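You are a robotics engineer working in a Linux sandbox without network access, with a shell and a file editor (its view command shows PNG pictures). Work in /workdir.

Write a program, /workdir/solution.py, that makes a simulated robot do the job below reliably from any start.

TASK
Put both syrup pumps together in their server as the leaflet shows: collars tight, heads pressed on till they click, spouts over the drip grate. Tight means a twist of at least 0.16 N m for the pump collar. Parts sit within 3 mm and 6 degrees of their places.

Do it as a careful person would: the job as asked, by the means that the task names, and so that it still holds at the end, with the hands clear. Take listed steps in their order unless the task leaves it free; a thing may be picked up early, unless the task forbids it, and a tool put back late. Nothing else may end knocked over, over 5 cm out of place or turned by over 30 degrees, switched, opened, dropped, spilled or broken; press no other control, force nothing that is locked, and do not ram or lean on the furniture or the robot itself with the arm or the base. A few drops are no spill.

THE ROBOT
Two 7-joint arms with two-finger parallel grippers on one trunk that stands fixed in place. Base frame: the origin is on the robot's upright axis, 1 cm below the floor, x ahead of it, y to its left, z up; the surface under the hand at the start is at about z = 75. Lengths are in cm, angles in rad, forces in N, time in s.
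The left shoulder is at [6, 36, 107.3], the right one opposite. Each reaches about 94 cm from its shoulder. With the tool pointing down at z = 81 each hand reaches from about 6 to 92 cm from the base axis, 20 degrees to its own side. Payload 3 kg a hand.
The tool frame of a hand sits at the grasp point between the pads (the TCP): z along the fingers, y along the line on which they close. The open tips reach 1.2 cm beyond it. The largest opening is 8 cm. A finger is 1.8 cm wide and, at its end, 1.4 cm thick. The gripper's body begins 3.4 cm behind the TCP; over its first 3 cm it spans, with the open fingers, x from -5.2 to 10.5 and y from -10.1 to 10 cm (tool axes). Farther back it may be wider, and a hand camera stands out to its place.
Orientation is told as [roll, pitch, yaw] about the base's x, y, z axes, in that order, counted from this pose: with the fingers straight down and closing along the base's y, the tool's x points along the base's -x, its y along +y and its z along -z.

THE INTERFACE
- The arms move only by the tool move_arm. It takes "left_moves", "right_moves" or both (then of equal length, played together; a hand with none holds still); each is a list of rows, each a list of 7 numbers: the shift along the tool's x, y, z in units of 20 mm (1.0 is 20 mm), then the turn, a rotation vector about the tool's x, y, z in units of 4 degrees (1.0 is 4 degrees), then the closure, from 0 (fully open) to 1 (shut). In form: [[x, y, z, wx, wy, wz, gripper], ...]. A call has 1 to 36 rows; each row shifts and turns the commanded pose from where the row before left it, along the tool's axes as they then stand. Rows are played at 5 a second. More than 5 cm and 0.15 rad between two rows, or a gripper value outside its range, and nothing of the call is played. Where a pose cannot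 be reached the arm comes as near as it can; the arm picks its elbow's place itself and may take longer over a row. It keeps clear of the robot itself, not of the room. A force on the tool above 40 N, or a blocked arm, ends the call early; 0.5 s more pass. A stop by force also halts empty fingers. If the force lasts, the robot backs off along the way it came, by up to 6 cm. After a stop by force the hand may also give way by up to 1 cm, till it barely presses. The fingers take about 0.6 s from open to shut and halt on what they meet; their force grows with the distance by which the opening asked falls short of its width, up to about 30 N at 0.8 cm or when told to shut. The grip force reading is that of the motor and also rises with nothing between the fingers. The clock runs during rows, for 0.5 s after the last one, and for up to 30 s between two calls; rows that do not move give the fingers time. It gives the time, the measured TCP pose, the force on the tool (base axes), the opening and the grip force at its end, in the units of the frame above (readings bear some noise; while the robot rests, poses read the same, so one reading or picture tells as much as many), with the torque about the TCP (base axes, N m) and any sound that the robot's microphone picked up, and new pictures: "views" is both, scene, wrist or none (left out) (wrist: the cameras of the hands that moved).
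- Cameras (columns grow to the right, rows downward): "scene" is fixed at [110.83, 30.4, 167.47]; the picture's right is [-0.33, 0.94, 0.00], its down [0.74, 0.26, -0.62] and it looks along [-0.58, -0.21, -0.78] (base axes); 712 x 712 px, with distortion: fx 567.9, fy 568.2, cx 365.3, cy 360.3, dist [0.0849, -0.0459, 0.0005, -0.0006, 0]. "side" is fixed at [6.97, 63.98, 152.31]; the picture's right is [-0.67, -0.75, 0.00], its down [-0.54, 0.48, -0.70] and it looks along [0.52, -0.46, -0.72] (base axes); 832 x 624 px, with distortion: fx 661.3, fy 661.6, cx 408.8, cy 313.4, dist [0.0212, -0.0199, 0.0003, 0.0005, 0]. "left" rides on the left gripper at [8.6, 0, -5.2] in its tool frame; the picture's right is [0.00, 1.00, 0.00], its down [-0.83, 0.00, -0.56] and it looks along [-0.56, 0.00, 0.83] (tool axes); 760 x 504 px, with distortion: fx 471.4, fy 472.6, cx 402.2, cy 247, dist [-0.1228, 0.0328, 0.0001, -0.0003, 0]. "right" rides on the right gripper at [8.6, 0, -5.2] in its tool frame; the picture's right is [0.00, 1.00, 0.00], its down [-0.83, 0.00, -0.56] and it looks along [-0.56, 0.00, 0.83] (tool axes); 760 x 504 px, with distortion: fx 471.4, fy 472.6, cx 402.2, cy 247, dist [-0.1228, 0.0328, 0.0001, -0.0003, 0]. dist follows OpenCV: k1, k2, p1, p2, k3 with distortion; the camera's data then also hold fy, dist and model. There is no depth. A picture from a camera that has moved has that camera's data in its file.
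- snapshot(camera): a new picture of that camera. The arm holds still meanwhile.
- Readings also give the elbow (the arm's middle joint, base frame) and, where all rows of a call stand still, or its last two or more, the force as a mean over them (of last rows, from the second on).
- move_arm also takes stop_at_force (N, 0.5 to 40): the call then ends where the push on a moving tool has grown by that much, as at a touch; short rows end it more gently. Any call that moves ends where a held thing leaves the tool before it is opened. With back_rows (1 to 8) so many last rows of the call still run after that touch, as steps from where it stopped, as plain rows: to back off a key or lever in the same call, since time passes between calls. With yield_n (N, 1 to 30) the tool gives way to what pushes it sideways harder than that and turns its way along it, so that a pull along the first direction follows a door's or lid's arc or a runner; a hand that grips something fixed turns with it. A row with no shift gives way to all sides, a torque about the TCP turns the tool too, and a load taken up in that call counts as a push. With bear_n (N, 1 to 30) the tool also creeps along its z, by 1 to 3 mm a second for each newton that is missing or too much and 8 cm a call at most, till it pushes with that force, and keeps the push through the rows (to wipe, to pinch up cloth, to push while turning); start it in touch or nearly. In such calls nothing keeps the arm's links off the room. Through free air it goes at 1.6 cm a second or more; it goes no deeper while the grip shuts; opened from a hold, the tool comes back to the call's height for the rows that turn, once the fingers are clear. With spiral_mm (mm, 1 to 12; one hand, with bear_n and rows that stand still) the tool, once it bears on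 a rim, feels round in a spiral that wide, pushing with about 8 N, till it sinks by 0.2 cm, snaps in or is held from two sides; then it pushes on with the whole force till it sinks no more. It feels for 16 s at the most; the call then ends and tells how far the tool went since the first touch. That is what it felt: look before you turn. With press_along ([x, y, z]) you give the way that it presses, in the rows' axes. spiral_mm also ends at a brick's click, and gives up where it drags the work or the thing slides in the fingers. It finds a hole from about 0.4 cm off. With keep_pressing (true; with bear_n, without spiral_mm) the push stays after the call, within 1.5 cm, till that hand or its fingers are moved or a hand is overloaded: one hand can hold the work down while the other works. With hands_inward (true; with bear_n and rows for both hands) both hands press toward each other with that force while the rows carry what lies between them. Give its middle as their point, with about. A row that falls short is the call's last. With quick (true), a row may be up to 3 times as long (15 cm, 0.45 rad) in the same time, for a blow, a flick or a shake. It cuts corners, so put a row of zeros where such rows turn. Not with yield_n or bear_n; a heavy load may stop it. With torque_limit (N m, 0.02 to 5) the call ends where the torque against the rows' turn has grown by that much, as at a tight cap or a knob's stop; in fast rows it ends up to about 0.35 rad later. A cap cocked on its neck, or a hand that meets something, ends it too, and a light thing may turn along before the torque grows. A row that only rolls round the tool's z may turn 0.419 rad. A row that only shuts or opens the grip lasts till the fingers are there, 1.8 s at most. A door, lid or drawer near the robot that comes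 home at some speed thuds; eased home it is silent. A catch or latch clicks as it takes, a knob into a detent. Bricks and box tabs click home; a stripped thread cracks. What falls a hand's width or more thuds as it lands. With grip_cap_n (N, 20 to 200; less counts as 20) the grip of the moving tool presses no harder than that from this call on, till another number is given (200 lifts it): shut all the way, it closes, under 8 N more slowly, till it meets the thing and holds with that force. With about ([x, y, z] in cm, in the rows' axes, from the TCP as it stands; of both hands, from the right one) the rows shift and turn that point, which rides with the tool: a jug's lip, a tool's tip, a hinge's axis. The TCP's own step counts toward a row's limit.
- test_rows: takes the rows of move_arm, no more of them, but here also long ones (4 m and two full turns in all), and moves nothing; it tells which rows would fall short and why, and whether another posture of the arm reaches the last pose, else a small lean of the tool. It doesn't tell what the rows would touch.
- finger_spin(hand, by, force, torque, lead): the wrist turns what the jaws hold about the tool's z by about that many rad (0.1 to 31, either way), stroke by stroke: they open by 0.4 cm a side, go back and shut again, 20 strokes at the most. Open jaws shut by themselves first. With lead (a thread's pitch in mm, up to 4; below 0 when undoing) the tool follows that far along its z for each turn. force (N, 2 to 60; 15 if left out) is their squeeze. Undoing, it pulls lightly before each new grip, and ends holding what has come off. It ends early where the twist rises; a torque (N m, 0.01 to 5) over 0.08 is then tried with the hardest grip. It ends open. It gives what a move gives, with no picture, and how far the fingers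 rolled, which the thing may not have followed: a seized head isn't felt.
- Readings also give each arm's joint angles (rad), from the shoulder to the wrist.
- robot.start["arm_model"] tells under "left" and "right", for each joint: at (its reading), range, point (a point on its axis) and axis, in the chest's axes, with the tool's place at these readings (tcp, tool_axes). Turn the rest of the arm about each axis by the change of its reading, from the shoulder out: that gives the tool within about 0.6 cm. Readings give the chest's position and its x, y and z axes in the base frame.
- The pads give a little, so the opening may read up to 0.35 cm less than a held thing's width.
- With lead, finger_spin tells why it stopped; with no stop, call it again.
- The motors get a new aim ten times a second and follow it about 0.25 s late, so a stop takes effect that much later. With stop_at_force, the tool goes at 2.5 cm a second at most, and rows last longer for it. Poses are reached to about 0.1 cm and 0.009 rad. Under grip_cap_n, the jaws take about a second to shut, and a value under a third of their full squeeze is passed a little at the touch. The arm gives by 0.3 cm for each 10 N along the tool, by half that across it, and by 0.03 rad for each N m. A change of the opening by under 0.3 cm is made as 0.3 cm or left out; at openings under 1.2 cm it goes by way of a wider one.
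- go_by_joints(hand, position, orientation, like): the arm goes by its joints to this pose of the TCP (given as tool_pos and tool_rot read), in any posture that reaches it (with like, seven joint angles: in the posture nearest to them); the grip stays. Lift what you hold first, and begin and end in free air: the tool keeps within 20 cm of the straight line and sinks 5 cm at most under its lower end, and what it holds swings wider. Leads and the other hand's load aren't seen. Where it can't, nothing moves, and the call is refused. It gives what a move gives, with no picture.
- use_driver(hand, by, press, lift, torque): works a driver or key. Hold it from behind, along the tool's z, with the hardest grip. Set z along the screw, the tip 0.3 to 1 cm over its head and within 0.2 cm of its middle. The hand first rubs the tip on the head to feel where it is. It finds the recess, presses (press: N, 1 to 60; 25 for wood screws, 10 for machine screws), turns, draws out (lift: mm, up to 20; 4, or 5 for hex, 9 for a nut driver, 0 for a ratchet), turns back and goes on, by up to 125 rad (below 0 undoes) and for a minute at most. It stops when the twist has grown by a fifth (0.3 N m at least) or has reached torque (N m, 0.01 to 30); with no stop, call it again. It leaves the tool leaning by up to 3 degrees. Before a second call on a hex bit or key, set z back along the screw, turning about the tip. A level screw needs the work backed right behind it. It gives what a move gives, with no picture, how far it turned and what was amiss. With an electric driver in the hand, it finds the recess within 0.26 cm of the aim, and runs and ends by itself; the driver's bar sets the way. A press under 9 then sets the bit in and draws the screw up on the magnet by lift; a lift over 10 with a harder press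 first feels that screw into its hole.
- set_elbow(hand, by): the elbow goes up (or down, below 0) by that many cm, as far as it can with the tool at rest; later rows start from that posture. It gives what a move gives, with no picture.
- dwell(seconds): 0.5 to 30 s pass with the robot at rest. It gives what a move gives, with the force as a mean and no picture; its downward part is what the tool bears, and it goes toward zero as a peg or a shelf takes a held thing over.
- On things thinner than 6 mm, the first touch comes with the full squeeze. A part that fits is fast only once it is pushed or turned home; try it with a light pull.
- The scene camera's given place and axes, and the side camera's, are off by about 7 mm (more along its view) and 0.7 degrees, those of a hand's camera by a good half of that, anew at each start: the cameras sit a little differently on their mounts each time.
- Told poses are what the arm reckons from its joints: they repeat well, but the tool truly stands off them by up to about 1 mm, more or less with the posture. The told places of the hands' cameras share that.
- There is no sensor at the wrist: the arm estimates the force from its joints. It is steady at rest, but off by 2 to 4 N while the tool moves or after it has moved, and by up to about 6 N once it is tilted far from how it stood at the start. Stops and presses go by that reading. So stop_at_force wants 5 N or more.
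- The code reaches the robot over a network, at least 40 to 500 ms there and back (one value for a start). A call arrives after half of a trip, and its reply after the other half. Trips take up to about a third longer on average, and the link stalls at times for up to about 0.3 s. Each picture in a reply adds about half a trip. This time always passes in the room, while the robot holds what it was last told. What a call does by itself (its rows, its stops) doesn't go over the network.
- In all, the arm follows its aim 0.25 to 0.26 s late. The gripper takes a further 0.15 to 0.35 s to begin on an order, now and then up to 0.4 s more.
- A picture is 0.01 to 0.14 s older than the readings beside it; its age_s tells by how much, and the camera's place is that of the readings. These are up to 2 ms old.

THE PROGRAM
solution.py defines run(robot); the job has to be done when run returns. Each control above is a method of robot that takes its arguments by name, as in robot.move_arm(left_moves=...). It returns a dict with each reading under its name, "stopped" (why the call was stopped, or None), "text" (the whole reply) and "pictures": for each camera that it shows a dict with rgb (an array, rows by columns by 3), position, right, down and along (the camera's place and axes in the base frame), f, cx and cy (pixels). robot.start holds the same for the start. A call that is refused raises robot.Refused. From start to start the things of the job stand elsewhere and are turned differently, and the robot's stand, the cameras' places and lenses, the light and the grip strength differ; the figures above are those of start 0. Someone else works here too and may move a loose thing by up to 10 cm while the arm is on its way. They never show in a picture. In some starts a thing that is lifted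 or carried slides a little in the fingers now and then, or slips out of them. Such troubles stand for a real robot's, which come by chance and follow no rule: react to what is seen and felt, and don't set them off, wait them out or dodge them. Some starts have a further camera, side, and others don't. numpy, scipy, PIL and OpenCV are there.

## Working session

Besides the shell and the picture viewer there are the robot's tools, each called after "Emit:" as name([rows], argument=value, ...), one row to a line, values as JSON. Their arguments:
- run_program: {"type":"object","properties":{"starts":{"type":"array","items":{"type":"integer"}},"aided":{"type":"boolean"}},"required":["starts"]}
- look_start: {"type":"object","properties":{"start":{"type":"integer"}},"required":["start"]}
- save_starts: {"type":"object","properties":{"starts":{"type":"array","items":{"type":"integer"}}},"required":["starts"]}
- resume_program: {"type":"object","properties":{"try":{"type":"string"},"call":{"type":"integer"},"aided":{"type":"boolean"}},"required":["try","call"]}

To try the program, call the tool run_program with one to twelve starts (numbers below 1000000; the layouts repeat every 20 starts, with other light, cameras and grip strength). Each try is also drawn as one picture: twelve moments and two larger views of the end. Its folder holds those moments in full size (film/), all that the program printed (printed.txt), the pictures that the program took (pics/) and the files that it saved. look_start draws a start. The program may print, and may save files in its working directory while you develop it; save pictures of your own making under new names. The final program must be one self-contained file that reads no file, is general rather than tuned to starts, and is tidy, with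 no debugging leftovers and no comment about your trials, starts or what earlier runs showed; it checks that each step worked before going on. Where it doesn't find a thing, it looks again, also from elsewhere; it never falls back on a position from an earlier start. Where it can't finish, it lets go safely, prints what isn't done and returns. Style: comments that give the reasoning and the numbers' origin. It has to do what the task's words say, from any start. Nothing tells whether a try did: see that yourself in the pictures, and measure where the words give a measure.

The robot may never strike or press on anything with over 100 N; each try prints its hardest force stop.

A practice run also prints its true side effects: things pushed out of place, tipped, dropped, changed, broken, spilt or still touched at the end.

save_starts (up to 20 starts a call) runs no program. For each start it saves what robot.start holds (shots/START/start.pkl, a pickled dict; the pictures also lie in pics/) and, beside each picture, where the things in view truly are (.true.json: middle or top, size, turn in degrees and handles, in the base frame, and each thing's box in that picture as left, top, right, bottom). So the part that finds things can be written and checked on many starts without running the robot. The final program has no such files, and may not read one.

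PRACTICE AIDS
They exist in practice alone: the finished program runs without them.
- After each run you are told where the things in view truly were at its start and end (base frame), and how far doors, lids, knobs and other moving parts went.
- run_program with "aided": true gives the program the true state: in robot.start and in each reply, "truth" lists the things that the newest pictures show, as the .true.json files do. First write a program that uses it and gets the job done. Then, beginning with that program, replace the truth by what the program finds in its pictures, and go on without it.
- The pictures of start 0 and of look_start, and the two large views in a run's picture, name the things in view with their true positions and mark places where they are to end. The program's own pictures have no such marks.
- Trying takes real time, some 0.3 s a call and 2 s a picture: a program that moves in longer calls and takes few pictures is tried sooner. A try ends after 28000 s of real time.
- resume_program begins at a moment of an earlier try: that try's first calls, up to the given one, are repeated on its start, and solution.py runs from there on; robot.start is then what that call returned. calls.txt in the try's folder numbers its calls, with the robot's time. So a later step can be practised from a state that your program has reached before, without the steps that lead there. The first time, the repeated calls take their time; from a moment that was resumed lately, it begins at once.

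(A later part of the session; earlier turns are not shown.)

```bash
cd /workdir; ls; wc -l src/*.py; cat src/c_vision.py
```

```text
build.py
cal0.pkl
camlib.py
data
dev
dl.py
e.py
e1.py
e2.py
e3.py
e4.py
e5.py
e6.py
e7.py
e8.py
ed.py
hard.txt
lg.sh
lib.py
mont.py
o1.txt
o2.txt
ok.py
par.sh
pics
runs
shots
solution.py
src
src_bak1
src_bak2
src_bak3
src_bak4
src_bak5
start0
t1.py
t10.py
t11.py
t12.py
t13.py
t14.py
t15.py
t16.py
t17.py
t18.py
t2.py
t20.py
t21.py
t22.py
t23.py
t24.py
t25.py
t26.py
t27.py
t28.py
t29.py
t3.py
t30.py
t31.py
t32.py
t33.py
t34.py
t35.py
t36.py
t37.py
t38.py
t39.py
t4.py
t40.py
t41.py
t42.py
t43.py
t44.py
t45.py
t46.py
t47.py
t48.py
t49.py
t5.py
t50.py
t51.py
t52.py
t53.py
t54.py
t6.py
t60.py
t61.py
t62.py
t7.py
t8.py
t9.py
truth.py
v
   111 src/a_head.py
   280 src/b_models.py
   493 src/c_vision.py
    50 src/d_space.py
   282 src/e_arm.py
   166 src/f_bench.py
   534 src/g_handling.py
   372 src/h_job.py
  2288 total


# ------------------------------------------------------------------ pictures

# A pixel is described by four logarithmic figures, each less that of the table in the same
# camera, so that exposure and colour cast drop out: light, warmth (red over blue), redness
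# (red over green, beyond what goes with the warmth) and fine detail. Anything grey is 0.24
# cooler than the brown table. The ranges hold nine tenths of each material's pixels.
ANY = (-9, 9)
GREY, PLAIN = (-0.31, -0.16), (-0.04, 0.04)
LOOKS = {
    TABLE: ((-0.8, 0.2), (-0.05, 0.14), PLAIN, ANY),
    WHITE: ((0.0, 9), (-0.3, -0.09), PLAIN, ANY),
    BLACK: ((-9, -0.05), GREY, PLAIN, ANY),
    STEEL: ((0.1, 9), GREY, PLAIN, ANY),
    MIRROR: ((-0.8, 0.7), (-0.5, 0.12), PLAIN, ANY),
    HOLE: ((-9, 0.0), (-0.35, -0.1), PLAIN, ANY),
    HOLLOW: (ANY, (-0.35, -0.1), PLAIN, ANY),
    SHADE: ((-9, 0.15), (-0.3, -0.1), PLAIN, ANY),
    RED: (ANY, (0.25, 9), (0.2, 9), ANY),
    LABEL: (ANY, (0.0, 9), (0.1, 9), ANY),
    BLUE: (ANY, (-0.8, -0.53), (-0.08, 0.04), ANY),
    PEG: ((-9, 0.1), (-0.9, -0.53), (-0.08, 0.04), (0.03, 9)),
    COIL: (ANY, (-0.42, -0.12), PLAIN, (0.06, 9)),
    SHINE: ((0.1, 9), (-0.48, -0.12), PLAIN, (0.04, 9)),
    PAPER: ((0.15, 9), (-0.25, -0.12), PLAIN, ANY),
    FOOD: (ANY, ANY, (-9, -0.12), ANY),
    ANYTHING: (ANY, ANY, ANY, ANY),
    ROBOT: (ANY, ANY, ANY, ANY),
}
LOOK_LOW, LOOK_HIGH = np.array([LOOKS[key] for key in sorted(LOOKS)], np.float32).transpose(2, 0, 1)
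LOOK_SPREAD = np.array([0.17, 0.045, 0.05, 0.02], np.float32)


def looks_like(colours, material):
    """From 1 inside the material's ranges to 0 far outside them."""
    excess = np.maximum(LOOK_LOW[material] - colours, colours - LOOK_HIGH[material])
    excess = np.maximum(excess, 0) / LOOK_SPREAD
    return np.exp(-0.5 * np.einsum("...i,...i", excess, excess))


def sample(image, pixels):
    return cv2.remap(image, pixels.astype(np.float32), None, cv2.INTER_LINEAR,
                     borderMode=cv2.BORDER_REPLICATE)


class Camera:
    """A hand's camera: its lens, how it truly sits on its mount, and how it sees the table."""

    def __init__(self, picture, tool):
        self.focal = np.array([picture["f"], picture.get("fy", picture["f"])])
        self.centre = np.array([picture["cx"], picture["cy"]])
        self.distortion = np.array(picture.get("dist", np.zeros(5)), float)
        self.size = np.array(picture["rgb"].shape[1::-1])
        self.mount = inverse(tool) @ told_pose(picture)
        self.error = np.eye(4)
        self.table_colour = np.zeros(4, np.float32)

    def bend(self, x, y):
        k1, k2, p1, p2, k3 = self.distortion
        square = x * x + y * y
        gain = 1 + square * (k1 + square * (k2 + square * k3))
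        return np.stack([x * gain + 2 * p1 * x * y + p2 * (square + 2 * x * x),
                         y * gain + 2 * p2 * x * y + p1 * (square + 2 * y * y)], -1)

    def pixels(self, points):
        depth = np.maximum(points[..., 2], 0.5)
        return self.bend(points[..., 0] / depth, points[..., 1] / depth) * self.focal + self.centre

    def rays(self, pixels):
        bent = flat = (pixels - self.centre) / self.focal
        for _ in range(6):
            flat = flat + bent - self.bend(*flat.T)
        return unit(np.c_[flat, np.ones(len(flat))])

    @cached_property
    def grid(self):
        """Every second pixel, as a picture, and their rays."""
        pixels = lattice(*[np.arange(0, n, Search.STRIDE) for n in self.size]).swapaxes(0, 1)
        return pixels, self.rays(pixels.reshape(-1, 2))


def told_pose(picture):
    axes = np.transpose([picture["right"], picture["down"], picture["along"]])
    return shift(*picture["position"]) @ turn(rotation_vector(axes))


class View:
    """One picture with the pose of the camera, and of the fingers and their load in it."""

    SCALE = np.float32(4096)  # the figures are kept in 16 bits

    def __init__(self, picture, camera, gap, load=None):
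        self.rgb, self.camera, self.told = picture["rgb"], camera, told_pose(picture)
        self.tool = self.told @ inverse(camera.mount)
        self.in_hand = [Thing("fingers", self.tool, fingers(gap, 0.2))]
        if load:
            self.in_hand.append(Thing(load.kind, self.tool @ load.pose))
        self.figures = {}

    @property
    def pose(self):
        return self.told @ self.camera.error

    @property
    def eye(self):
        return self.pose[:3, 3]

    def pixels(self, points):
        return self.camera.pixels(apply(inverse(self.pose), points))

    def rays(self, pixels):
        return self.camera.rays(pixels) @ self.pose[:3, :3].T

    def shows(self, pixels, border=2):
        return ((pixels > border) & (pixels < self.camera.size - 1 - border)).all(-1)

    def may_show(self, thing):
        x, y, z = apply(inverse(self.pose), thing.middle)[0]
        # The picture spans about 45 degrees to either side and 32 degrees up and down.
        return max(abs(x) - z, abs(y) - 0.62 * z) < 1.2 * thing.radius

    def render(self, things):
        """Distance, material and index of the thing that each pixel of the grid should show."""
        pixels, rays = self.camera.grid
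        return (found.reshape(pixels.shape[:2])
                for found in cast(things, self.eye, rays @ self.pose[:3, :3].T))

    def colours(self, pixels, blur=1):
        """The four figures of LOOKS at these pixels."""
        if blur not in self.figures:
            def smooth(image, sigma):
                return cv2.GaussianBlur(image, None, sigma * blur)

            rgb = self.rgb.astype(np.float32) + 8  # keeps the grain of black pixels small
            red, green, blue = cv2.split(np.log(smooth(rgb, 1.2)))
            light = np.log(smooth(rgb.mean(-1), 0.7))
            detail = smooth(abs(light - smooth(light, 2.0)), 2.0)
            figures = cv2.merge([light, red - blue, red - green - 0.55 * (red - blue), detail])
            self.figures[blur] = (figures * self.SCALE).astype(np.int16)
        return sample(self.figures[blur], pixels) / self.SCALE - self.camera.table_colour


class Outline:
    """The edges that a thing should show in one view, and the steps in the picture near them."""

    def __init__(self, thing, view, world, reach):
        self.thing, self.view = thing, view
        pixel_size = norm(thing.middle - view.eye) / view.camera.focal[0]
        step = max(4 * pixel_size, thing.radius / 30)
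        # A spring's coils and a ball's highlights only merge into an outline at 1 mm a pixel.
        self.blur = max(1, round(0.1 / pixel_size)) if thing.kind in FAINT else 1
        points, ahead = [], []
        for solid in thing.solids:
            frame = thing.pose @ solid.frame
            local, directions = solid.edges(apply(inverse(frame), view.eye)[0], step)
            points.append(apply(frame, local))
            ahead.append(apply(frame, local + 0.01 * directions))
        points, ahead = np.vstack(points), np.vstack(ahead)
        shown = view.shows(view.pixels(points), 6)
        points, pixels = points[shown], view.pixels(points[shown])
        normals = unit(view.pixels(ahead[shown]) - pixels)[:, ::-1] * (1, -1)
        rays = np.vstack([unit(points - view.eye), view.rays(pixels - 0.4 * normals),
                          view.rays(pixels + 0.4 * normals)])
        depth, material, _ = (found.reshape(3, -1)
                              for found in cast([*world, *view.in_hand], view.eye, rays))
        real = ((depth[0] > norm(points - view.eye) - 0.1) & (material[1] != material[2])
                & (material != ROBOT).all(0))
        self.points, self.pixels, self.normals = points[real], pixels[real], normals[real]
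        self.sides = material[1:, real]
        if real.any():
            # Pixels across the edge for each cm that its point moves along x, y and z.
            moved = view.pixels(self.points[:, None] + 0.01 * np.eye(3)) - self.pixels[:, None]
            self.rates = np.einsum("nij,nj->ni", moved, self.normals) / 0.01 / self.blur
            self.scale = norm(self.rates)
            self.find_steps(int(reach * self.scale.max()) + 6)

    def find_steps(self, length):
        """Weighs each step across the edge by its height and by the colours on its two sides."""
        offsets = np.arange(-length, length + 1)
        across = self.blur * offsets[:, None] * self.normals[:, None]
        colours = self.view.colours(self.pixels[:, None] + across, self.blur)
        light = np.exp(colours[..., 0])
        # In units of what the table's own mottling gives from one pixel to the next.
        slope = np.hypot(np.gradient(light, axis=1) / light.mean(1, keepdims=True) / 0.008,
                         norm(np.gradient(colours[..., 1:3], axis=1)) / 0.006)
        before, peak, after = slope[:, 2:-4], slope[:, 3:-3], slope[:, 4:-2]
        fits = (looks_like(colours[:, :-6], self.sides[0][:, None])
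                * looks_like(colours[:, 6:], self.sides[1][:, None]))
        self.weights = (((peak > before) & (peak >= after)) * peak ** 2 / (peak ** 2 + 16)
                        * (0.1 + 0.9 * fits))
        self.offsets = offsets[3:-3] + np.clip(
            (after - before) / (2 * abs(2 * peak - before - after) + 1e-6), -0.5, 0.5)

    def match(self, moved, window):
        """Where each edge point is drawn to, how firmly, and the width of its window in pixels."""
        width = np.maximum(window * self.scale, 1.0)
        pull = self.weights * np.exp(-0.5 * ((self.offsets - moved[:, None]) / width[:, None]) ** 2)
        share = pull ** 2 + 1e-12
        return (share * self.offsets).sum(1) / share.sum(1), pull.max(1), width

    def rates_about(self, centre, axes):
        """The edges' movement for shifts along, and turns about, these axes through the centre."""
        return np.c_[self.rates @ axes, np.cross(self.points - centre, self.rates) @ axes]


# How far a pose may be off before the fit, as shifts along and turns about x, y and z.
ON_THE_TABLE = (0.5, 0.5, 0, 0, 0, 0.1)
SIDEWAYS = (0.1, 0.1, 0, 0, 0, 0)
UP_AND_DOWN = (0, 0, 0.5, 0, 0, 0)
ON_THE_MOUNT = (0.4, 0.4, 0.4, 0.007, 0.007, 0.007)


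class Scene:
    """What is known of the table and of the things on it."""

    def __init__(self):
        self.table = 74.2  # a first guess from the robot's description; calibrate() measures it
        self.doubt = 0.4  # how far the cameras may be off, until then
        self.corner = None  # the frame at the table's near left corner
        self.things = []

    def all(self, *kinds):
        return [thing for thing in self.things if thing.kind in kinds]

    @property
    def server(self):
        return self.all("server")[0]

    def with_contents(self, thing):
        return [thing] + [part for part in self.things if part.fitted and thing.kind == "server"]

    def displace(self, thing, way):
        for part in self.with_contents(thing):
            part.pose = shift(*way) @ part.pose

    def without(self, *things):
        return [thing for thing in self.things if thing not in things]

    def ground(self, points):
        """The height of table or drying board under the points."""
        height = np.full(points.shape[:-1], self.table)
        for board in self.all("board"):
            plate = board.solids[0].half
            local = (points[..., :2] - board.position[:2]) @ board.pose[:2, :2]
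            height = height + 2 * plate[2] * (abs(local) < plate[:2]).all(-1)
        return height

    def inside_border(self, points):
        """How far the points lie inside the table's edge."""
        local = (points[..., :2] - self.corner[:2, 3]) @ self.corner[:2, :2]
        ahead, left = np.moveaxis(local, -1, 0)
        return np.minimum(np.minimum(ahead, TABLE_DEPTH - ahead), -left)

    def find_table(self, views):
        """Takes the table's colour from the middle of the work area, and its edge from that."""
        # Farther out than this the leaflet hides much of the table.
        cells = lattice(np.arange(5.0, 72), np.arange(-60.0, 85), [self.table])[:, :, 0]
        middle = (abs(cells[..., :2] - (55, 0)) < (18, 50)).all(-1)
        pixels = {view: view.pixels(cells) for view in views}
        for camera in {view.camera for view in views}:
            camera.table_colour += np.median(np.vstack(
                [view.colours(pixels[view])[view.shows(pixels[view]) & middle]
                 for view in views if view.camera is camera]), 0)
        seen = sum(view.shows(pixels[view]) for view in views)
        brown = sum(view.shows(pixels[view]) * looks_like(view.colours(pixels[view]), TABLE)
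                    for view in views)
        # Far to the right the floor is lit so warmly that it can pass for the table.
        evidence = ((brown - 0.55 * seen) / (seen + 0.5) * (cells[..., 1] > -30)).ravel()
        cells, best = cells.reshape(-1, 3), -np.inf
        steps = np.arange(-120.0, 120)
        for yaw in np.arange(-0.4, 0.4, 0.01):
            ahead, left = (cells[:, :2] @ turn(Z * yaw)[:2, :2]).T
            inside = np.histogram2d(-ahead, left, steps, weights=evidence)[0].cumsum(0).cumsum(1)
            if inside.max() > best:
                best, (i, j) = inside.max(), np.unravel_index(inside.argmax(), inside.shape)
                self.corner = turn(Z * yaw) @ shift(-steps[i + 1], steps[j + 1])
        self.things = [Thing(kind, raised(self.corner, self.table)) for kind in SURROUNDINGS]

    def calibrate(self, views):
        """Fits the cameras' mounts and the table's height to the large things in the views."""
        self.find_table(views)
        self.find_missing(views, ("board", "server", "leaflet", "grate", "barrel"))
        self.doubt = 0.04
        for reach in (1.5, 0.5):
            self.fit(self.all(*SHARP_EDGED), views, reach, calibrate=True)
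        self.things = self.all(*SURROUNDINGS)
        self.find_missing(views)
        self.fit(self.all(*SHARP_EDGED), views, 0.4, calibrate=True)

    def missing(self):
        return [kind for kind, count in COUNTS.items() if len(self.all(kind)) < count]

    def find_missing(self, views, kinds=None):
        search = Search(self, views)
        for kind in kinds or self.missing():
            search.find(kind, COUNTS[kind] - len(self.all(kind)))

    def find_again(self, thing, views, *area):
        """Searches the views for a thing that has left its place; True if it is found."""
        group, back = self.with_contents(thing), inverse(thing.pose)
        solids = [solid.moved(back @ part.pose) for part in group for solid in part.solids]
        self.things = self.without(*group)
        found = Search(self, views, *area).find(thing.kind, 1, solids)
        self.things = self.without(*found) + group
        for whole, part in itertools.product(found, group):
            part.pose = whole.pose @ back @ part.pose
        return bool(found)

    def refine(self, thing, views, freedom=ON_THE_TABLE):
        """Fits a thing on the table, which takes its contents along; returns the support."""
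        back = inverse(thing.pose)
        support = self.fit([thing], views, 0.8, freedom)
        for part in self.with_contents(thing)[1:]:
            part.pose = thing.pose @ back @ part.pose
        return support

    def support(self, things, views):
        return self.fit(things, views, 0.3, np.zeros(6))

    def vanished(self, view):
        """The things in whose place the view shows the bare table or board."""
        things = [thing for thing in [*self.things, *view.in_hand] if view.may_show(thing)]
        depth, material, owner = view.render(things)
        colours = view.colours(view.camera.grid[0])
        bare = (np.maximum(looks_like(colours, TABLE), looks_like(colours, BLUE))
                > looks_like(colours, material) + 0.5)
        area = (Search.STRIDE * depth / view.camera.focal[0]) ** 2
        gone = []
        for index, thing in enumerate(things):
            own = (owner == index) & (material != MIRROR)
            # Most of a small thing; of a large one, a strip of 20 square cm.
            if (thing in self.things and not thing.fitted
                    and thing.kind not in ("leaflet", *SURROUNDINGS, *SOFT)
                    and area[own & bare].sum() > min(0.6 * area[own].sum() + 0.25, 20)):
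                gone.append(thing)
        return gone

    def fit(self, things, views, reach, freedom=ON_THE_TABLE, axes=np.eye(3), calibrate=False):
        """Moves the things, from up to `reach` off, until their edges lie on the pictures' edges.

        With calibrate, the cameras' mounts and the table's height are fitted along with them.
        Returns the share of the expected edges that the pictures bear out.
        """
        world = self.without(*things) + things
        cameras = list({view.camera: None for view in views}) if calibrate else []
        block = {owner: slice(6 * k, 6 * k + 6) for k, owner in enumerate(things + cameras)}
        count = 6 * len(block) + 1
        for span in (reach, reach / 3):
            outlines = [Outline(thing, view, world, span) for thing in things for view in views
                        if view.may_show(thing)]
            rates = {line: np.zeros((len(line.points), count))
                     for line in outlines if len(line.points)}
            if not rates:
                return 0.0
            for line, rate in rates.items():
                view = line.view
                rate[:, block[line.thing]] = line.rates_about(line.thing.middle, axes) * freedom
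                if calibrate:
                    rate[:, block[view.camera]] = (-line.rates_about(view.eye, view.pose[:3, :3])
                                                   * ON_THE_MOUNT)
                    rate[:, -1] = line.rates[:, 2]
            change = np.zeros(count)
            for window in np.geomspace(span * 0.7, max(span / 8, self.doubt), 7):
                normal, drive = np.eye(count), np.zeros(count)
                for line, rate in rates.items():
                    target, firmness, width = line.match(rate @ change, window)
                    weighted = rate.T * firmness / width ** 2
                    normal += weighted @ rate
                    drive += weighted @ target
                change = np.linalg.solve(normal, drive)
            for thing in things:
                move, spin = (change[block[thing]] * freedom).reshape(2, 3) @ axes.T
                about = shift(*thing.middle)
                thing.pose = shift(*move) @ about @ turn(spin) @ inverse(about) @ thing.pose
            for camera in cameras:
                move, spin = (change[block[camera]] * ON_THE_MOUNT).reshape(2, 3)
                camera.error = camera.error @ shift(*move) @ turn(spin)
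            self.table += change[-1]
            for thing in world:
                thing.pose = raised(thing.pose, change[-1])
        support = np.concatenate([line.match(rate @ change, self.doubt + 0.04)[1]
                                  for line, rate in rates.items()])
        return support.sum() / (len(support) + 3)


class Search:
    """Looks for things in what the known things leave unexplained in a set of views."""

    STRIDE = 2

    def __init__(self, scene, views, centre=(64, -5), half=(46, 75), level=0):
        """With a level, the search is for things that rest that high up on something else."""
        self.scene, self.views = scene, views
        self.centre, self.half, self.level = centre, half, level
        self.colours, self.depth, self.material = {}, {}, {}
        for view in views:
            pixels = view.camera.grid[0]
            self.colours[view] = view.colours(pixels)
            self.depth[view] = np.full(pixels.shape[:2], 999, np.float32)
            self.material[view] = np.full(pixels.shape[:2], TABLE, np.int8)
            self.explain([*scene.things, *view.in_hand], view)

    def explain(self, things, view):
        depth, material, _ = view.render([thing for thing in things if view.may_show(thing)])
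        nearer = depth < self.depth[view]
        self.depth[view][nearer], self.material[view][nearer] = depth[nearer], material[nearer]

    def gain(self, view, material):
        """For each pixel: how much better the material fits than what is known there, how much
        that counts, and the known depth. Only the table and the board are plain enough to
        count in full."""
        colours, known = self.colours[view], self.material[view]
        if not self.level:
            plain = [known == TABLE, np.isin(known, (BLUE, PEG))]
            known = np.select(plain, [TABLE, BLUE], ANYTHING)
        weight = np.where(known == ANYTHING, 0.3, 1).astype(np.float32)
        return cv2.merge([(looks_like(colours, material) - looks_like(colours, known)) * weight,
                          weight, self.depth[view]])

    @staticmethod
    def template(thing):
        """Surface points, with their materials, as often as they show from above."""
        random = np.random.default_rng(0)
        aims = apply(thing.pose, random.uniform(*thing.bounds, (1500, 3)))
        rays = unit(np.c_[random.uniform(-0.6, 0.6, (1500, 2)), -np.ones(1500)])
        depth, material, _ = cast([thing], aims - 60 * rays, rays)
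        hits = np.flatnonzero(np.isfinite(depth))[:160]
        return aims[hits] + (depth[hits, None] - 60) * rays[hits], material[hits]

    def evidence(self, points, gains):
        """How much better a material, with these gains, explains the views at these points."""
        total, seen = 0.0, 0.7
        for view in self.views:
            pixels = view.pixels(points)
            gain, weight, depth = cv2.split(sample(gains[view], pixels / self.STRIDE))
            visible = view.shows(pixels) & (depth > norm(points - view.eye))
            total, seen = total + gain * visible, seen + weight * visible
        return total / seen

    def candidates(self, model, period, count):
        """The best places and turns for a thing that rests as the model does."""
        step = max(0.4, model.radius / 13)
        points, materials = self.template(model)
        margin = int(norm(points[:, :2]).max() / step) + 1
        counts = (np.array(self.half) / step).astype(int)
        cells = self.centre + step * lattice(*[np.arange(-n, n + 1) for n in counts + margin])
        ground, layers = np.maximum(self.scene.ground(cells), self.scene.table + self.level), {}
        keys = list(zip(np.rint(points[:, 2] / (2.5 * step) - 0.01) * 2.5 * step, materials))
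        for material in set(materials):
            gains = {view: self.gain(view, material) for view in self.views}
            layers |= {key: self.evidence(np.dstack([cells, ground + key[0]]), gains)
                       for key in set(keys) if key[1] == material}
        poses = [turn(Z * yaw) for yaw in np.arange(0, period + 1e-6, 1.5 / margin)]
        scores = np.zeros((len(poses), *2 * counts + 1), np.float32)
        for score, pose in zip(scores, poses):
            corners = np.rint(apply(pose, points)[:, :2] / step).astype(int) + margin
            for (i, j), key in zip(corners, keys):
                score += layers[key][i:i + score.shape[0], j:j + score.shape[1]] / len(keys)
        # A thing stands out from its surroundings; a spot on something larger does not.
        around = (1, 4 * margin + 1, 4 * margin + 1)
        scores -= 1.5 * ndimage.uniform_filter(scores.clip(0), around, mode="constant")
        best_nearby = ndimage.maximum_filter(scores, 7, mode=("wrap", "nearest", "nearest"))
        peaks = np.argwhere((scores == best_nearby) & (scores > 0.03))
        for k, i, j in sorted(peaks, key=lambda peak: -scores[tuple(peak)])[:count]:
            cell = i + margin, j + margin
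            pose = shift(*cells[cell], ground[cell]) @ poses[k] @ model.pose
            yield scores[k, i, j], Thing(model.kind, pose, model.solids)

    def find(self, kind, count=1, solids=None):
        """Adds up to `count` things of this kind to the scene, and returns them."""
        rated, found = [], []
        for rest, period in RESTS[kind]:
            for score, thing in self.candidates(Thing(kind, rest, solids), period, count + 4):
                reach = 0.5 + thing.radius / 12 + 2 * self.scene.doubt
                rated.append((score, self.scene.fit([thing], self.views, reach), thing))
        for score, support, thing in sorted(rated, key=lambda entry: -entry[0] * entry[1]):
            apart = all(norm(thing.middle - other.middle) > 1.5
                        and norm(thing.position - other.position) > 1.5 for other in found)
            if len(found) < count and apart and is_convincing(kind, score, support):
                found.append(thing)
        self.scene.things += found
        for view in self.views:
            self.explain(found, view)
        return found


def is_convincing(kind, score, support):
    """True things score from 0.2 and show 0.3 to 0.8 of their edges; chance patterns reach either
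    figure, but seldom both."""
    return score > 0.2 if kind in SOFT else support > 0.27 and score * support > 0.08
```

```bash
cd /workdir; cat src/f_bench.py; cat lib.py; cat t46.py
```

```text
# ------------------------------------------------------- getting about, looking

def looking(target, distance, yaw, lean, sight=Z):
    """The tool's pose that has the target this far from its camera, along this line of sight."""
    camera = tool_pose((0, 0, 0), yaw, lean) @ CAMERA
    return tool_pose(target - apply(camera, unit(sight) * distance)[0], yaw, lean)


def lean_of(poses):
    return np.arccos(np.clip(-poses[..., 2, 2], -1, 1))


# Camera place, yaw and lean for the left hand; the right hand mirrors them. Together they
# show every spot within reach from at least three sides.
SURVEY = (((58, 60, 116), -1.57, 0), ((56, 38, 122), -1.57, 0.6), ((56, 10, 122), -1.57, 0.6),
          ((30, 8, 118), -1.2, 0.45), ((28, 32, 118), -0.25, 0.15), ((55, 26, 118), 0, 0),
          ((48, 2, 116), 1.3, 0))
YAWS = np.arange(24) * np.pi / 12
# The share of its edges that a thing has to show to count as seen; the bare table gives 0.1.
SEEN = 0.26


class Bench:
    """The robot at its table: moves one arm at a time and keeps the scene up to date."""

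    def __init__(self, robot):
        readings = dict(robot.start)
        self.arms = [Arm(robot, hand, readings) for hand in ("left", "right")]
        self.scene = Scene()
        self.parked = set()
        self.doubted = set()  # things that were not seen where the scene has them
        self.cleared = set()  # and those that were then found just there
        self.slid = np.zeros(3)  # how far the robot has pushed the server in all

    def space(self, *ignored, ceiling=None):
        """The height map of all things but the ignored ones."""
        things = self.scene.without(*ignored, *self.scene.all("floor"))
        return HeightMap(things, self.scene.table, ceiling)

    @property
    def ceiling(self):
        """The height that the hands travel over: that of the tallest part, since any of them
        may have been moved, and a lost one may stand on the server. Until the large things are
        found it is that of the leaflet."""
        if "leaflet" in self.scene.missing() or not self.scene.all("server"):
            return self.scene.table + 27
        tops = [apply(thing.pose, thing.bounds)[:, 2].max()
                for thing in self.scene.all("server", *PARTS)]
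        return max(tops + [self.scene.table + SERVER_TOP + part.bounds[1, 2]
                           for part in self.doubted if part.kind in PARTS])

    def cross(self, arm, goal):
        """Goes to the goal, and feels its way once it is within 8 mm of anything."""
        space = self.space()
        lift = max(space.lift_needed(arm.body(goal), 0.8), 0)
        try:
            arm.travel(raised(goal, lift), self.space(ceiling=self.ceiling))
        except Stuck:  # it may still get away lower down, over just what stands there
            arm.travel(raised(goal, lift), space)
        if lift:
            arm.descend(goal)

    def park(self, arm):
        if arm not in self.parked:
            self.cross(arm, tool_pose((22, 72 * arm.side, 112), 0.4 * arm.side))
            self.parked.add(arm)

    def travel(self, arm, goal):
        for other in self.arms:
            if other is not arm:
                self.park(other)
        self.parked.discard(arm)
        self.cross(arm, goal)

    def rate(self, arm, poses, opening, space, hanging=FINGER_TIP):
        """How much room joints, hand and fingers have in each pose, from 0 to 3; -inf where the
        hand, with something `hanging` that far below it, can't come down to it from above."""
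        above = poses.copy()
        above[:, 2, 3] = np.maximum(poses[:, 2, 3], self.ceiling + hanging + 5)
        joints, slack = arm.chain.solve(poses)
        for higher in (above, (poses + above) / 2):  # up there no last corrections need room
            slack = np.minimum(slack, arm.chain.solve(higher)[1] + 0.05)
        openings, index = np.unique(opening * np.ones(len(poses)), return_inverse=True)
        jaws = np.array([finger_skin(gap) for gap in openings])
        scores, reached = np.full(len(poses), -np.inf), np.flatnonzero(slack > 0.06)
        for first in range(0, len(reached), 50):  # few at a time, to spare memory
            some = reached[first:first + 50]
            hand = np.minimum(space.clearance(apply(poses[some], hand_skin(0.9)), 0.6),
                              space.clearance(arm.chain.forearm(joints[some]), 0.6))
            tips = space.clearance(apply(poses[some], jaws[index[some]]), 0.1)
            room = np.minimum([slack[some] / 0.4, hand / 1.4, tips / 0.8], 1).sum(0)
            scores[some] = np.where((hand >= 0.4) & (tips >= 0), room, -np.inf)
        for pose in arm.hindered:
            scores -= 2 * (norm((poses - pose)[:, :2, 3]) + 5 * angle_between(pose, poses) < 0.9)
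        return scores

    def look(self, arm):
        """Takes a picture and makes sure that nothing in it has left its place."""
        view = arm.view()
        self.doubt(*set(self.scene.vanished(view)) - self.cleared)
        return view

    def doubt(self, *things):
        if things:
            self.doubted |= {self.scene.server if thing.fitted else thing for thing in things}
            raise Failed(f"the {things[0].kind} is not seen where it was")

    def face(self, arms, thing, distance, used_eyes=()):
        """Gives a camera a free view of the thing from a new side; returns its arm."""
        target = thing.middle
        # A held part hides the picture's middle, but not its upper left.
        sight = np.array([-0.55, -0.2, 1]) if any(arm.load for arm in arms) else Z
        poses = np.array([looking(target, distance + extra, yaw, lean, sight) for extra in (0, 8)
                          for lean in (0, 0.3, 0.6, -0.3) for yaw in YAWS])
        eyes = (poses @ CAMERA)[:, :3, 3]
        points = apply(thing.pose, Search.template(Thing(thing.kind, UPRIGHT))[0][:20])
        sights = (points - eyes[:, None]).reshape(-1, 3)
        depth = cast(self.scene.without(*self.scene.with_contents(thing)),
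                     np.repeat(eyes, len(points), 0), unit(sights))[0]
        merit = (4 * (depth > norm(sights)).reshape(len(eyes), -1).mean(1)
                 - 0.5 * lean_of(poses) - 0.02 * norm(eyes - target))
        for eye in used_eyes:
            merit += 3 * np.minimum(norm(unit(eyes - target) - unit(eye - target)), 0.75)
        space, options = self.space(ceiling=self.ceiling), []
        for arm in arms:
            joints, slack = arm.chain.solve(poses)
            usable = (slack > 0.1) & (space.lift_needed(arm.body(poses), 2.4) <= 0)
            usable &= space.lift_needed(arm.chain.forearm(joints), 2.4) <= 0
            if arm.load:  # should it slip, it is to land on the table
                usable &= self.scene.inside_border(poses[:, :3, 3]) > 3
            way = abs(joints - arm.reading("joint angles")).max(1)
            scores = merit + 3 * np.minimum(slack, 0.3) - 0.2 * way
            options += [(scores[k], arm, poses[k]) for k in np.flatnonzero(usable)]
        if not options:
            raise Failed(f"no camera can be brought to the {thing.kind}")
        _, arm, pose = max(options, key=lambda option: option[0])
        self.travel(arm, pose)
        return arm

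    def look_around(self, arms, thing, distance, count):
        views = []
        for _ in range(count):
            arms = [self.face(arms, thing, distance, [view.eye for view in views])]
            views.append(arms[0].view())
        return views

    def survey(self, offset=0):
        """Pictures of the whole table, from places moved by the offset."""
        views = []
        for arm in self.arms:
            for eye, yaw, lean in SURVEY:
                eye = (eye + offset * np.array([1, -1, -0.5])) * (1, arm.side, 1)
                self.travel(arm, looking(eye, 0, (yaw + offset / 20) * arm.side, lean))
                views.append(arm.view())
        return views

    def find_everything(self):
        views = self.survey()
        self.scene.calibrate(views)
        for offset in (4, -4):
            if set(self.scene.missing()) & {"server", *PARTS}:
                self.scene.find_missing(self.survey(offset))
        for kind in set(self.scene.missing()) & {"server", *PARTS}:
            raise Lost(f"a {kind} is nowhere to be seen")


import glob
exec(''.join(open(f).read() for f in sorted(glob.glob('/workdir/src/*.py'))))
from dl import *
np.set_printoptions(precision=2,suppress=True,linewidth=200)
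NAMES='TABLE WHITE BLACK STEEL MIRROR HOLE SHADE RED LABEL BLUE COIL PAPER FOOD ROBOT'.split()
def kind_of(t):
    if 'leaflet' in t['name']: return 'leaflet'
    return {'syrup server':'server','drip grate':'grate','valve ball':'ball','drying board':'board','syrup pump leaflet':'leaflet','wrapped waffle':'waffle','applesauce cup':'cup'}.get(t['name'],t['name'].replace('pump ',''))
def from_truth(t):
    k=kind_of(t)
    if k not in SHAPES: return None
    P=shift(t['centre'][0],t['centre'][1],t['foot_top_z'][0])@turn(Z*np.radians(t['yaw']))
    if k=='head': P=P@shift(y=4.2,z=.1)
    if k=='ball': P=shift(*t['centre'])@shift(z=-.8)
    x=Thing(k,P); x.t=t; x.lying=k!='ball' and t['tilt']>30
    return x
def views_of(d):
    cams={}; V=[]
    for x in d['data']:
        if x['hand'] not in cams: cams[x['hand']]=Camera(x['pic'],x['tool'])
        v=View(x['pic'],cams[x['hand']],x['gap']); v.x=x; v.hand=x['hand']; v.tag=x['tag']; V.append(v)
    return cams,V
def truth_of(V):
    seen={}
    for v in V:
        for t in v.x['truth']: seen[t['name'],tuple(np.round(t['centre']))]=t
    return [x for x in map(from_truth,seen.values()) if x]
def err(th,T):
    c=[t for t in T if t.kind==th.kind]
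    if not c: return np.full(3,99.),99,None
    f=lambda t:(apply(th.pose,Z*th.bounds[1,2]/2)[0]-t.t['centre']) if t.lying else th.position-t.position
    t=min(c,key=lambda t:norm(f(t))); per=RESTS[th.kind][0][1]
    a=np.degrees(wrap(np.arctan2(th.pose[1,0],th.pose[0,0])-np.radians(t.t['yaw']),per)) if per and not t.lying else 0
    if t.lying!=(th.pose[2,2]<.7): a=90
    return f(t),a,t
def draw(v,things,world=None,crop=None,size=None):
    k=3; im=cv2.resize(v.rgb[...,::-1].copy(),None,fx=k,fy=k,interpolation=cv2.INTER_CUBIC)
    for t in things:
        if not v.may_show(t): continue
        o=Outline(t,v,world or things,.3)
        if not len(o.points): continue
        w=o.match(np.zeros(len(o.points)),.04)[1]
        for p,x in zip(o.pixels,w): cv2.circle(im,tuple(np.rint((p+.5)*k-.5).astype(int).tolist()),2 if crop is not None else 4,(0,255,0) if x>.3 else (0,0,255),-1)
    if crop is not None:
        c=(v.pixels(crop.middle)[0]+.5)*k; r=int(max(crop.radius*1.25,2)*470/norm(crop.middle-v.eye)*k)
        im=cv2.resize(cv2.getRectSubPix(im,(2*r,2*r),tuple(c.tolist())),(size,size),interpolation=cv2.INTER_AREA)
    return im
def restore(s):
    d=load(s); cams,V=views_of(d); r=pickle.load(open(f'/workdir/data/sv{s}.pkl','rb')); sc=Scene(); sc.doubt=.04; sc.table=r['table']; sc.corner=r['border']; sc.things=[Thing(*t) for t in r['things']]
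    for h,c in cams.items(): c.error,c.table_colour=r['cams'][h]
    return d,cams,V,sc
def topdown(sc,V,T=(),k=3):
    G=lattice(np.arange(120,5,-1/k),np.arange(80,-90,-1/k),[sc.table])[:,:,0]; A=[]
    for v in V:
        p=v.pixels(G); a=sample(v.rgb,p).astype(np.float32); a[~v.shows(p)]=np.nan; A.append(a)
    import warnings; warnings.simplefilter('ignore')
    im=np.nan_to_num(np.nanmedian(A,0))[...,::-1].astype(np.uint8).copy()
    im[abs(sc.inside_border(G))<.2]=(0,255,255); f=lambda p:(int((80-p[1])*k),int((120-p[0])*k))
    for t in sc.things:
        P=apply(t.pose,lattice(*t.bounds.T).reshape(-1,3)); cv2.polylines(im,[cv2.convexHull(np.array([f(p) for p in P]))],True,(0,255,0))
    for t in T: cv2.circle(im,f(t.position),2,(255,0,255),-1)
    return im
def rdir(r): return glob.glob(f'/workdir/runs/{r}*')[0] if '_' not in r else '/workdir/runs/'+r.replace('_','_start')
def shot(r,n,*more):
    """scene as known when picture n (the last one given) was taken, and the views"""
    V=[]
    for k in (n,*more):
        x=pickle.load(open(f'{rdir(r)}/p{k:03d}.pkl','rb')); x['pic']['rgb']=cv2.imdecode(x['pic']['rgb'],1)
        c=Camera(x['pic'],x['tool']); c.mount,c.error,c.table_colour=x['cam']; v=View(x['pic'],c,x['gap'],x['load'] and Thing(*x['load'])); v.x=x; V.append(v)
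    sc=Scene(); sc.table,sc.corner,sc.doubt=x['table'],x['corner'],.04; sc.things=[Thing(*t) for t in x['things']]
    return sc,V
def show(r,ns,cols=3,scale=.25,edges=True,out='v/a.png'):
    ims=[]
    for n in ns:
        sc,(v,)=shot(*(n if isinstance(n,tuple) else (r,n))); th=[t for t in sc.things if t.kind not in('floor','leaflet')]+v.in_hand[1:]
        im=draw(v,th if edges else [],sc.things); cv2.putText(im,str(n),(20,90),0,3,(0,255,255),6); ims.append(im)
    mont(ims,out,cols,scale)
def survey_of(r,ns=range(2,16)):
    sc,V=shot(r,*ns); cams={}
    for v in V: v.camera=cams.setdefault(v.x['hand'],v.camera); v.hand=v.x['hand']
    return cams,V
def cerr(cams): return ' '.join(f"{h[0]}{c.error[:3,3]}{np.degrees(rotation_vector(c.error))}" for h,c in cams.items())
def first(r):
    """scene after the survey of a run, with the survey's views"""
    sc,V=shot(r,*range(2,16),16); V=V[:-1]; st=pickle.load(open(sorted(glob.glob(rdir(r)+'/state*.pkl'),key=lambda f:(len(f),f))[0],'rb')); sc.things=[Thing(*t) for t in st['things']]
    for v in V: v.camera.error,v.camera.table_colour=st['cams'][v.x['hand']=='right'][:2]
    return sc,V
from lib import *
import sys
def probe(r,ns,kind,levels=(0,),centre=None,half=16,n=2,pic=True):
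    sc,V=shot(r,*ns); T={tuple(t['centre']):t for v in V for t in v.x['truth'] if kind_of(t)==kind}
    print('truth',[(np.array(t['centre'])-Z*sc.table,t['tilt'],t['yaw']) for t in T.values()])
    h=[t for t in sc.all(kind) if not t.fitted]; t=max(h,key=lambda t:min([norm(t.middle-c) for c in T]+[99])); sc.things.remove(t); F=[]
    for level in levels:
        S=Search(sc,V,t.position[:2] if centre is None else centre,(half,half),level)
        for k,(rest,per) in enumerate(RESTS[kind]):
            for score,th in S.candidates(Thing(kind,rest),per,n):
                s=sc.fit([th],V,.58+th.radius/12); F.append((score*s,th)); print(level,k,round(score,2),round(s,2),th.middle-Z*sc.table,th.pose[:3,2],'OK'*bool(is_convincing(kind,score,s)))
    if pic and F: f=max(F,key=lambda e:e[0])[1]; mont([draw(v,[f],sc.things+[f],f,500) for v in V[:4]],'v/a.png',4,1)
    return sc,V
if __name__=='__main__': probe('035_57',(25,26,27),'barrel',(0,2.7,11.4))
```

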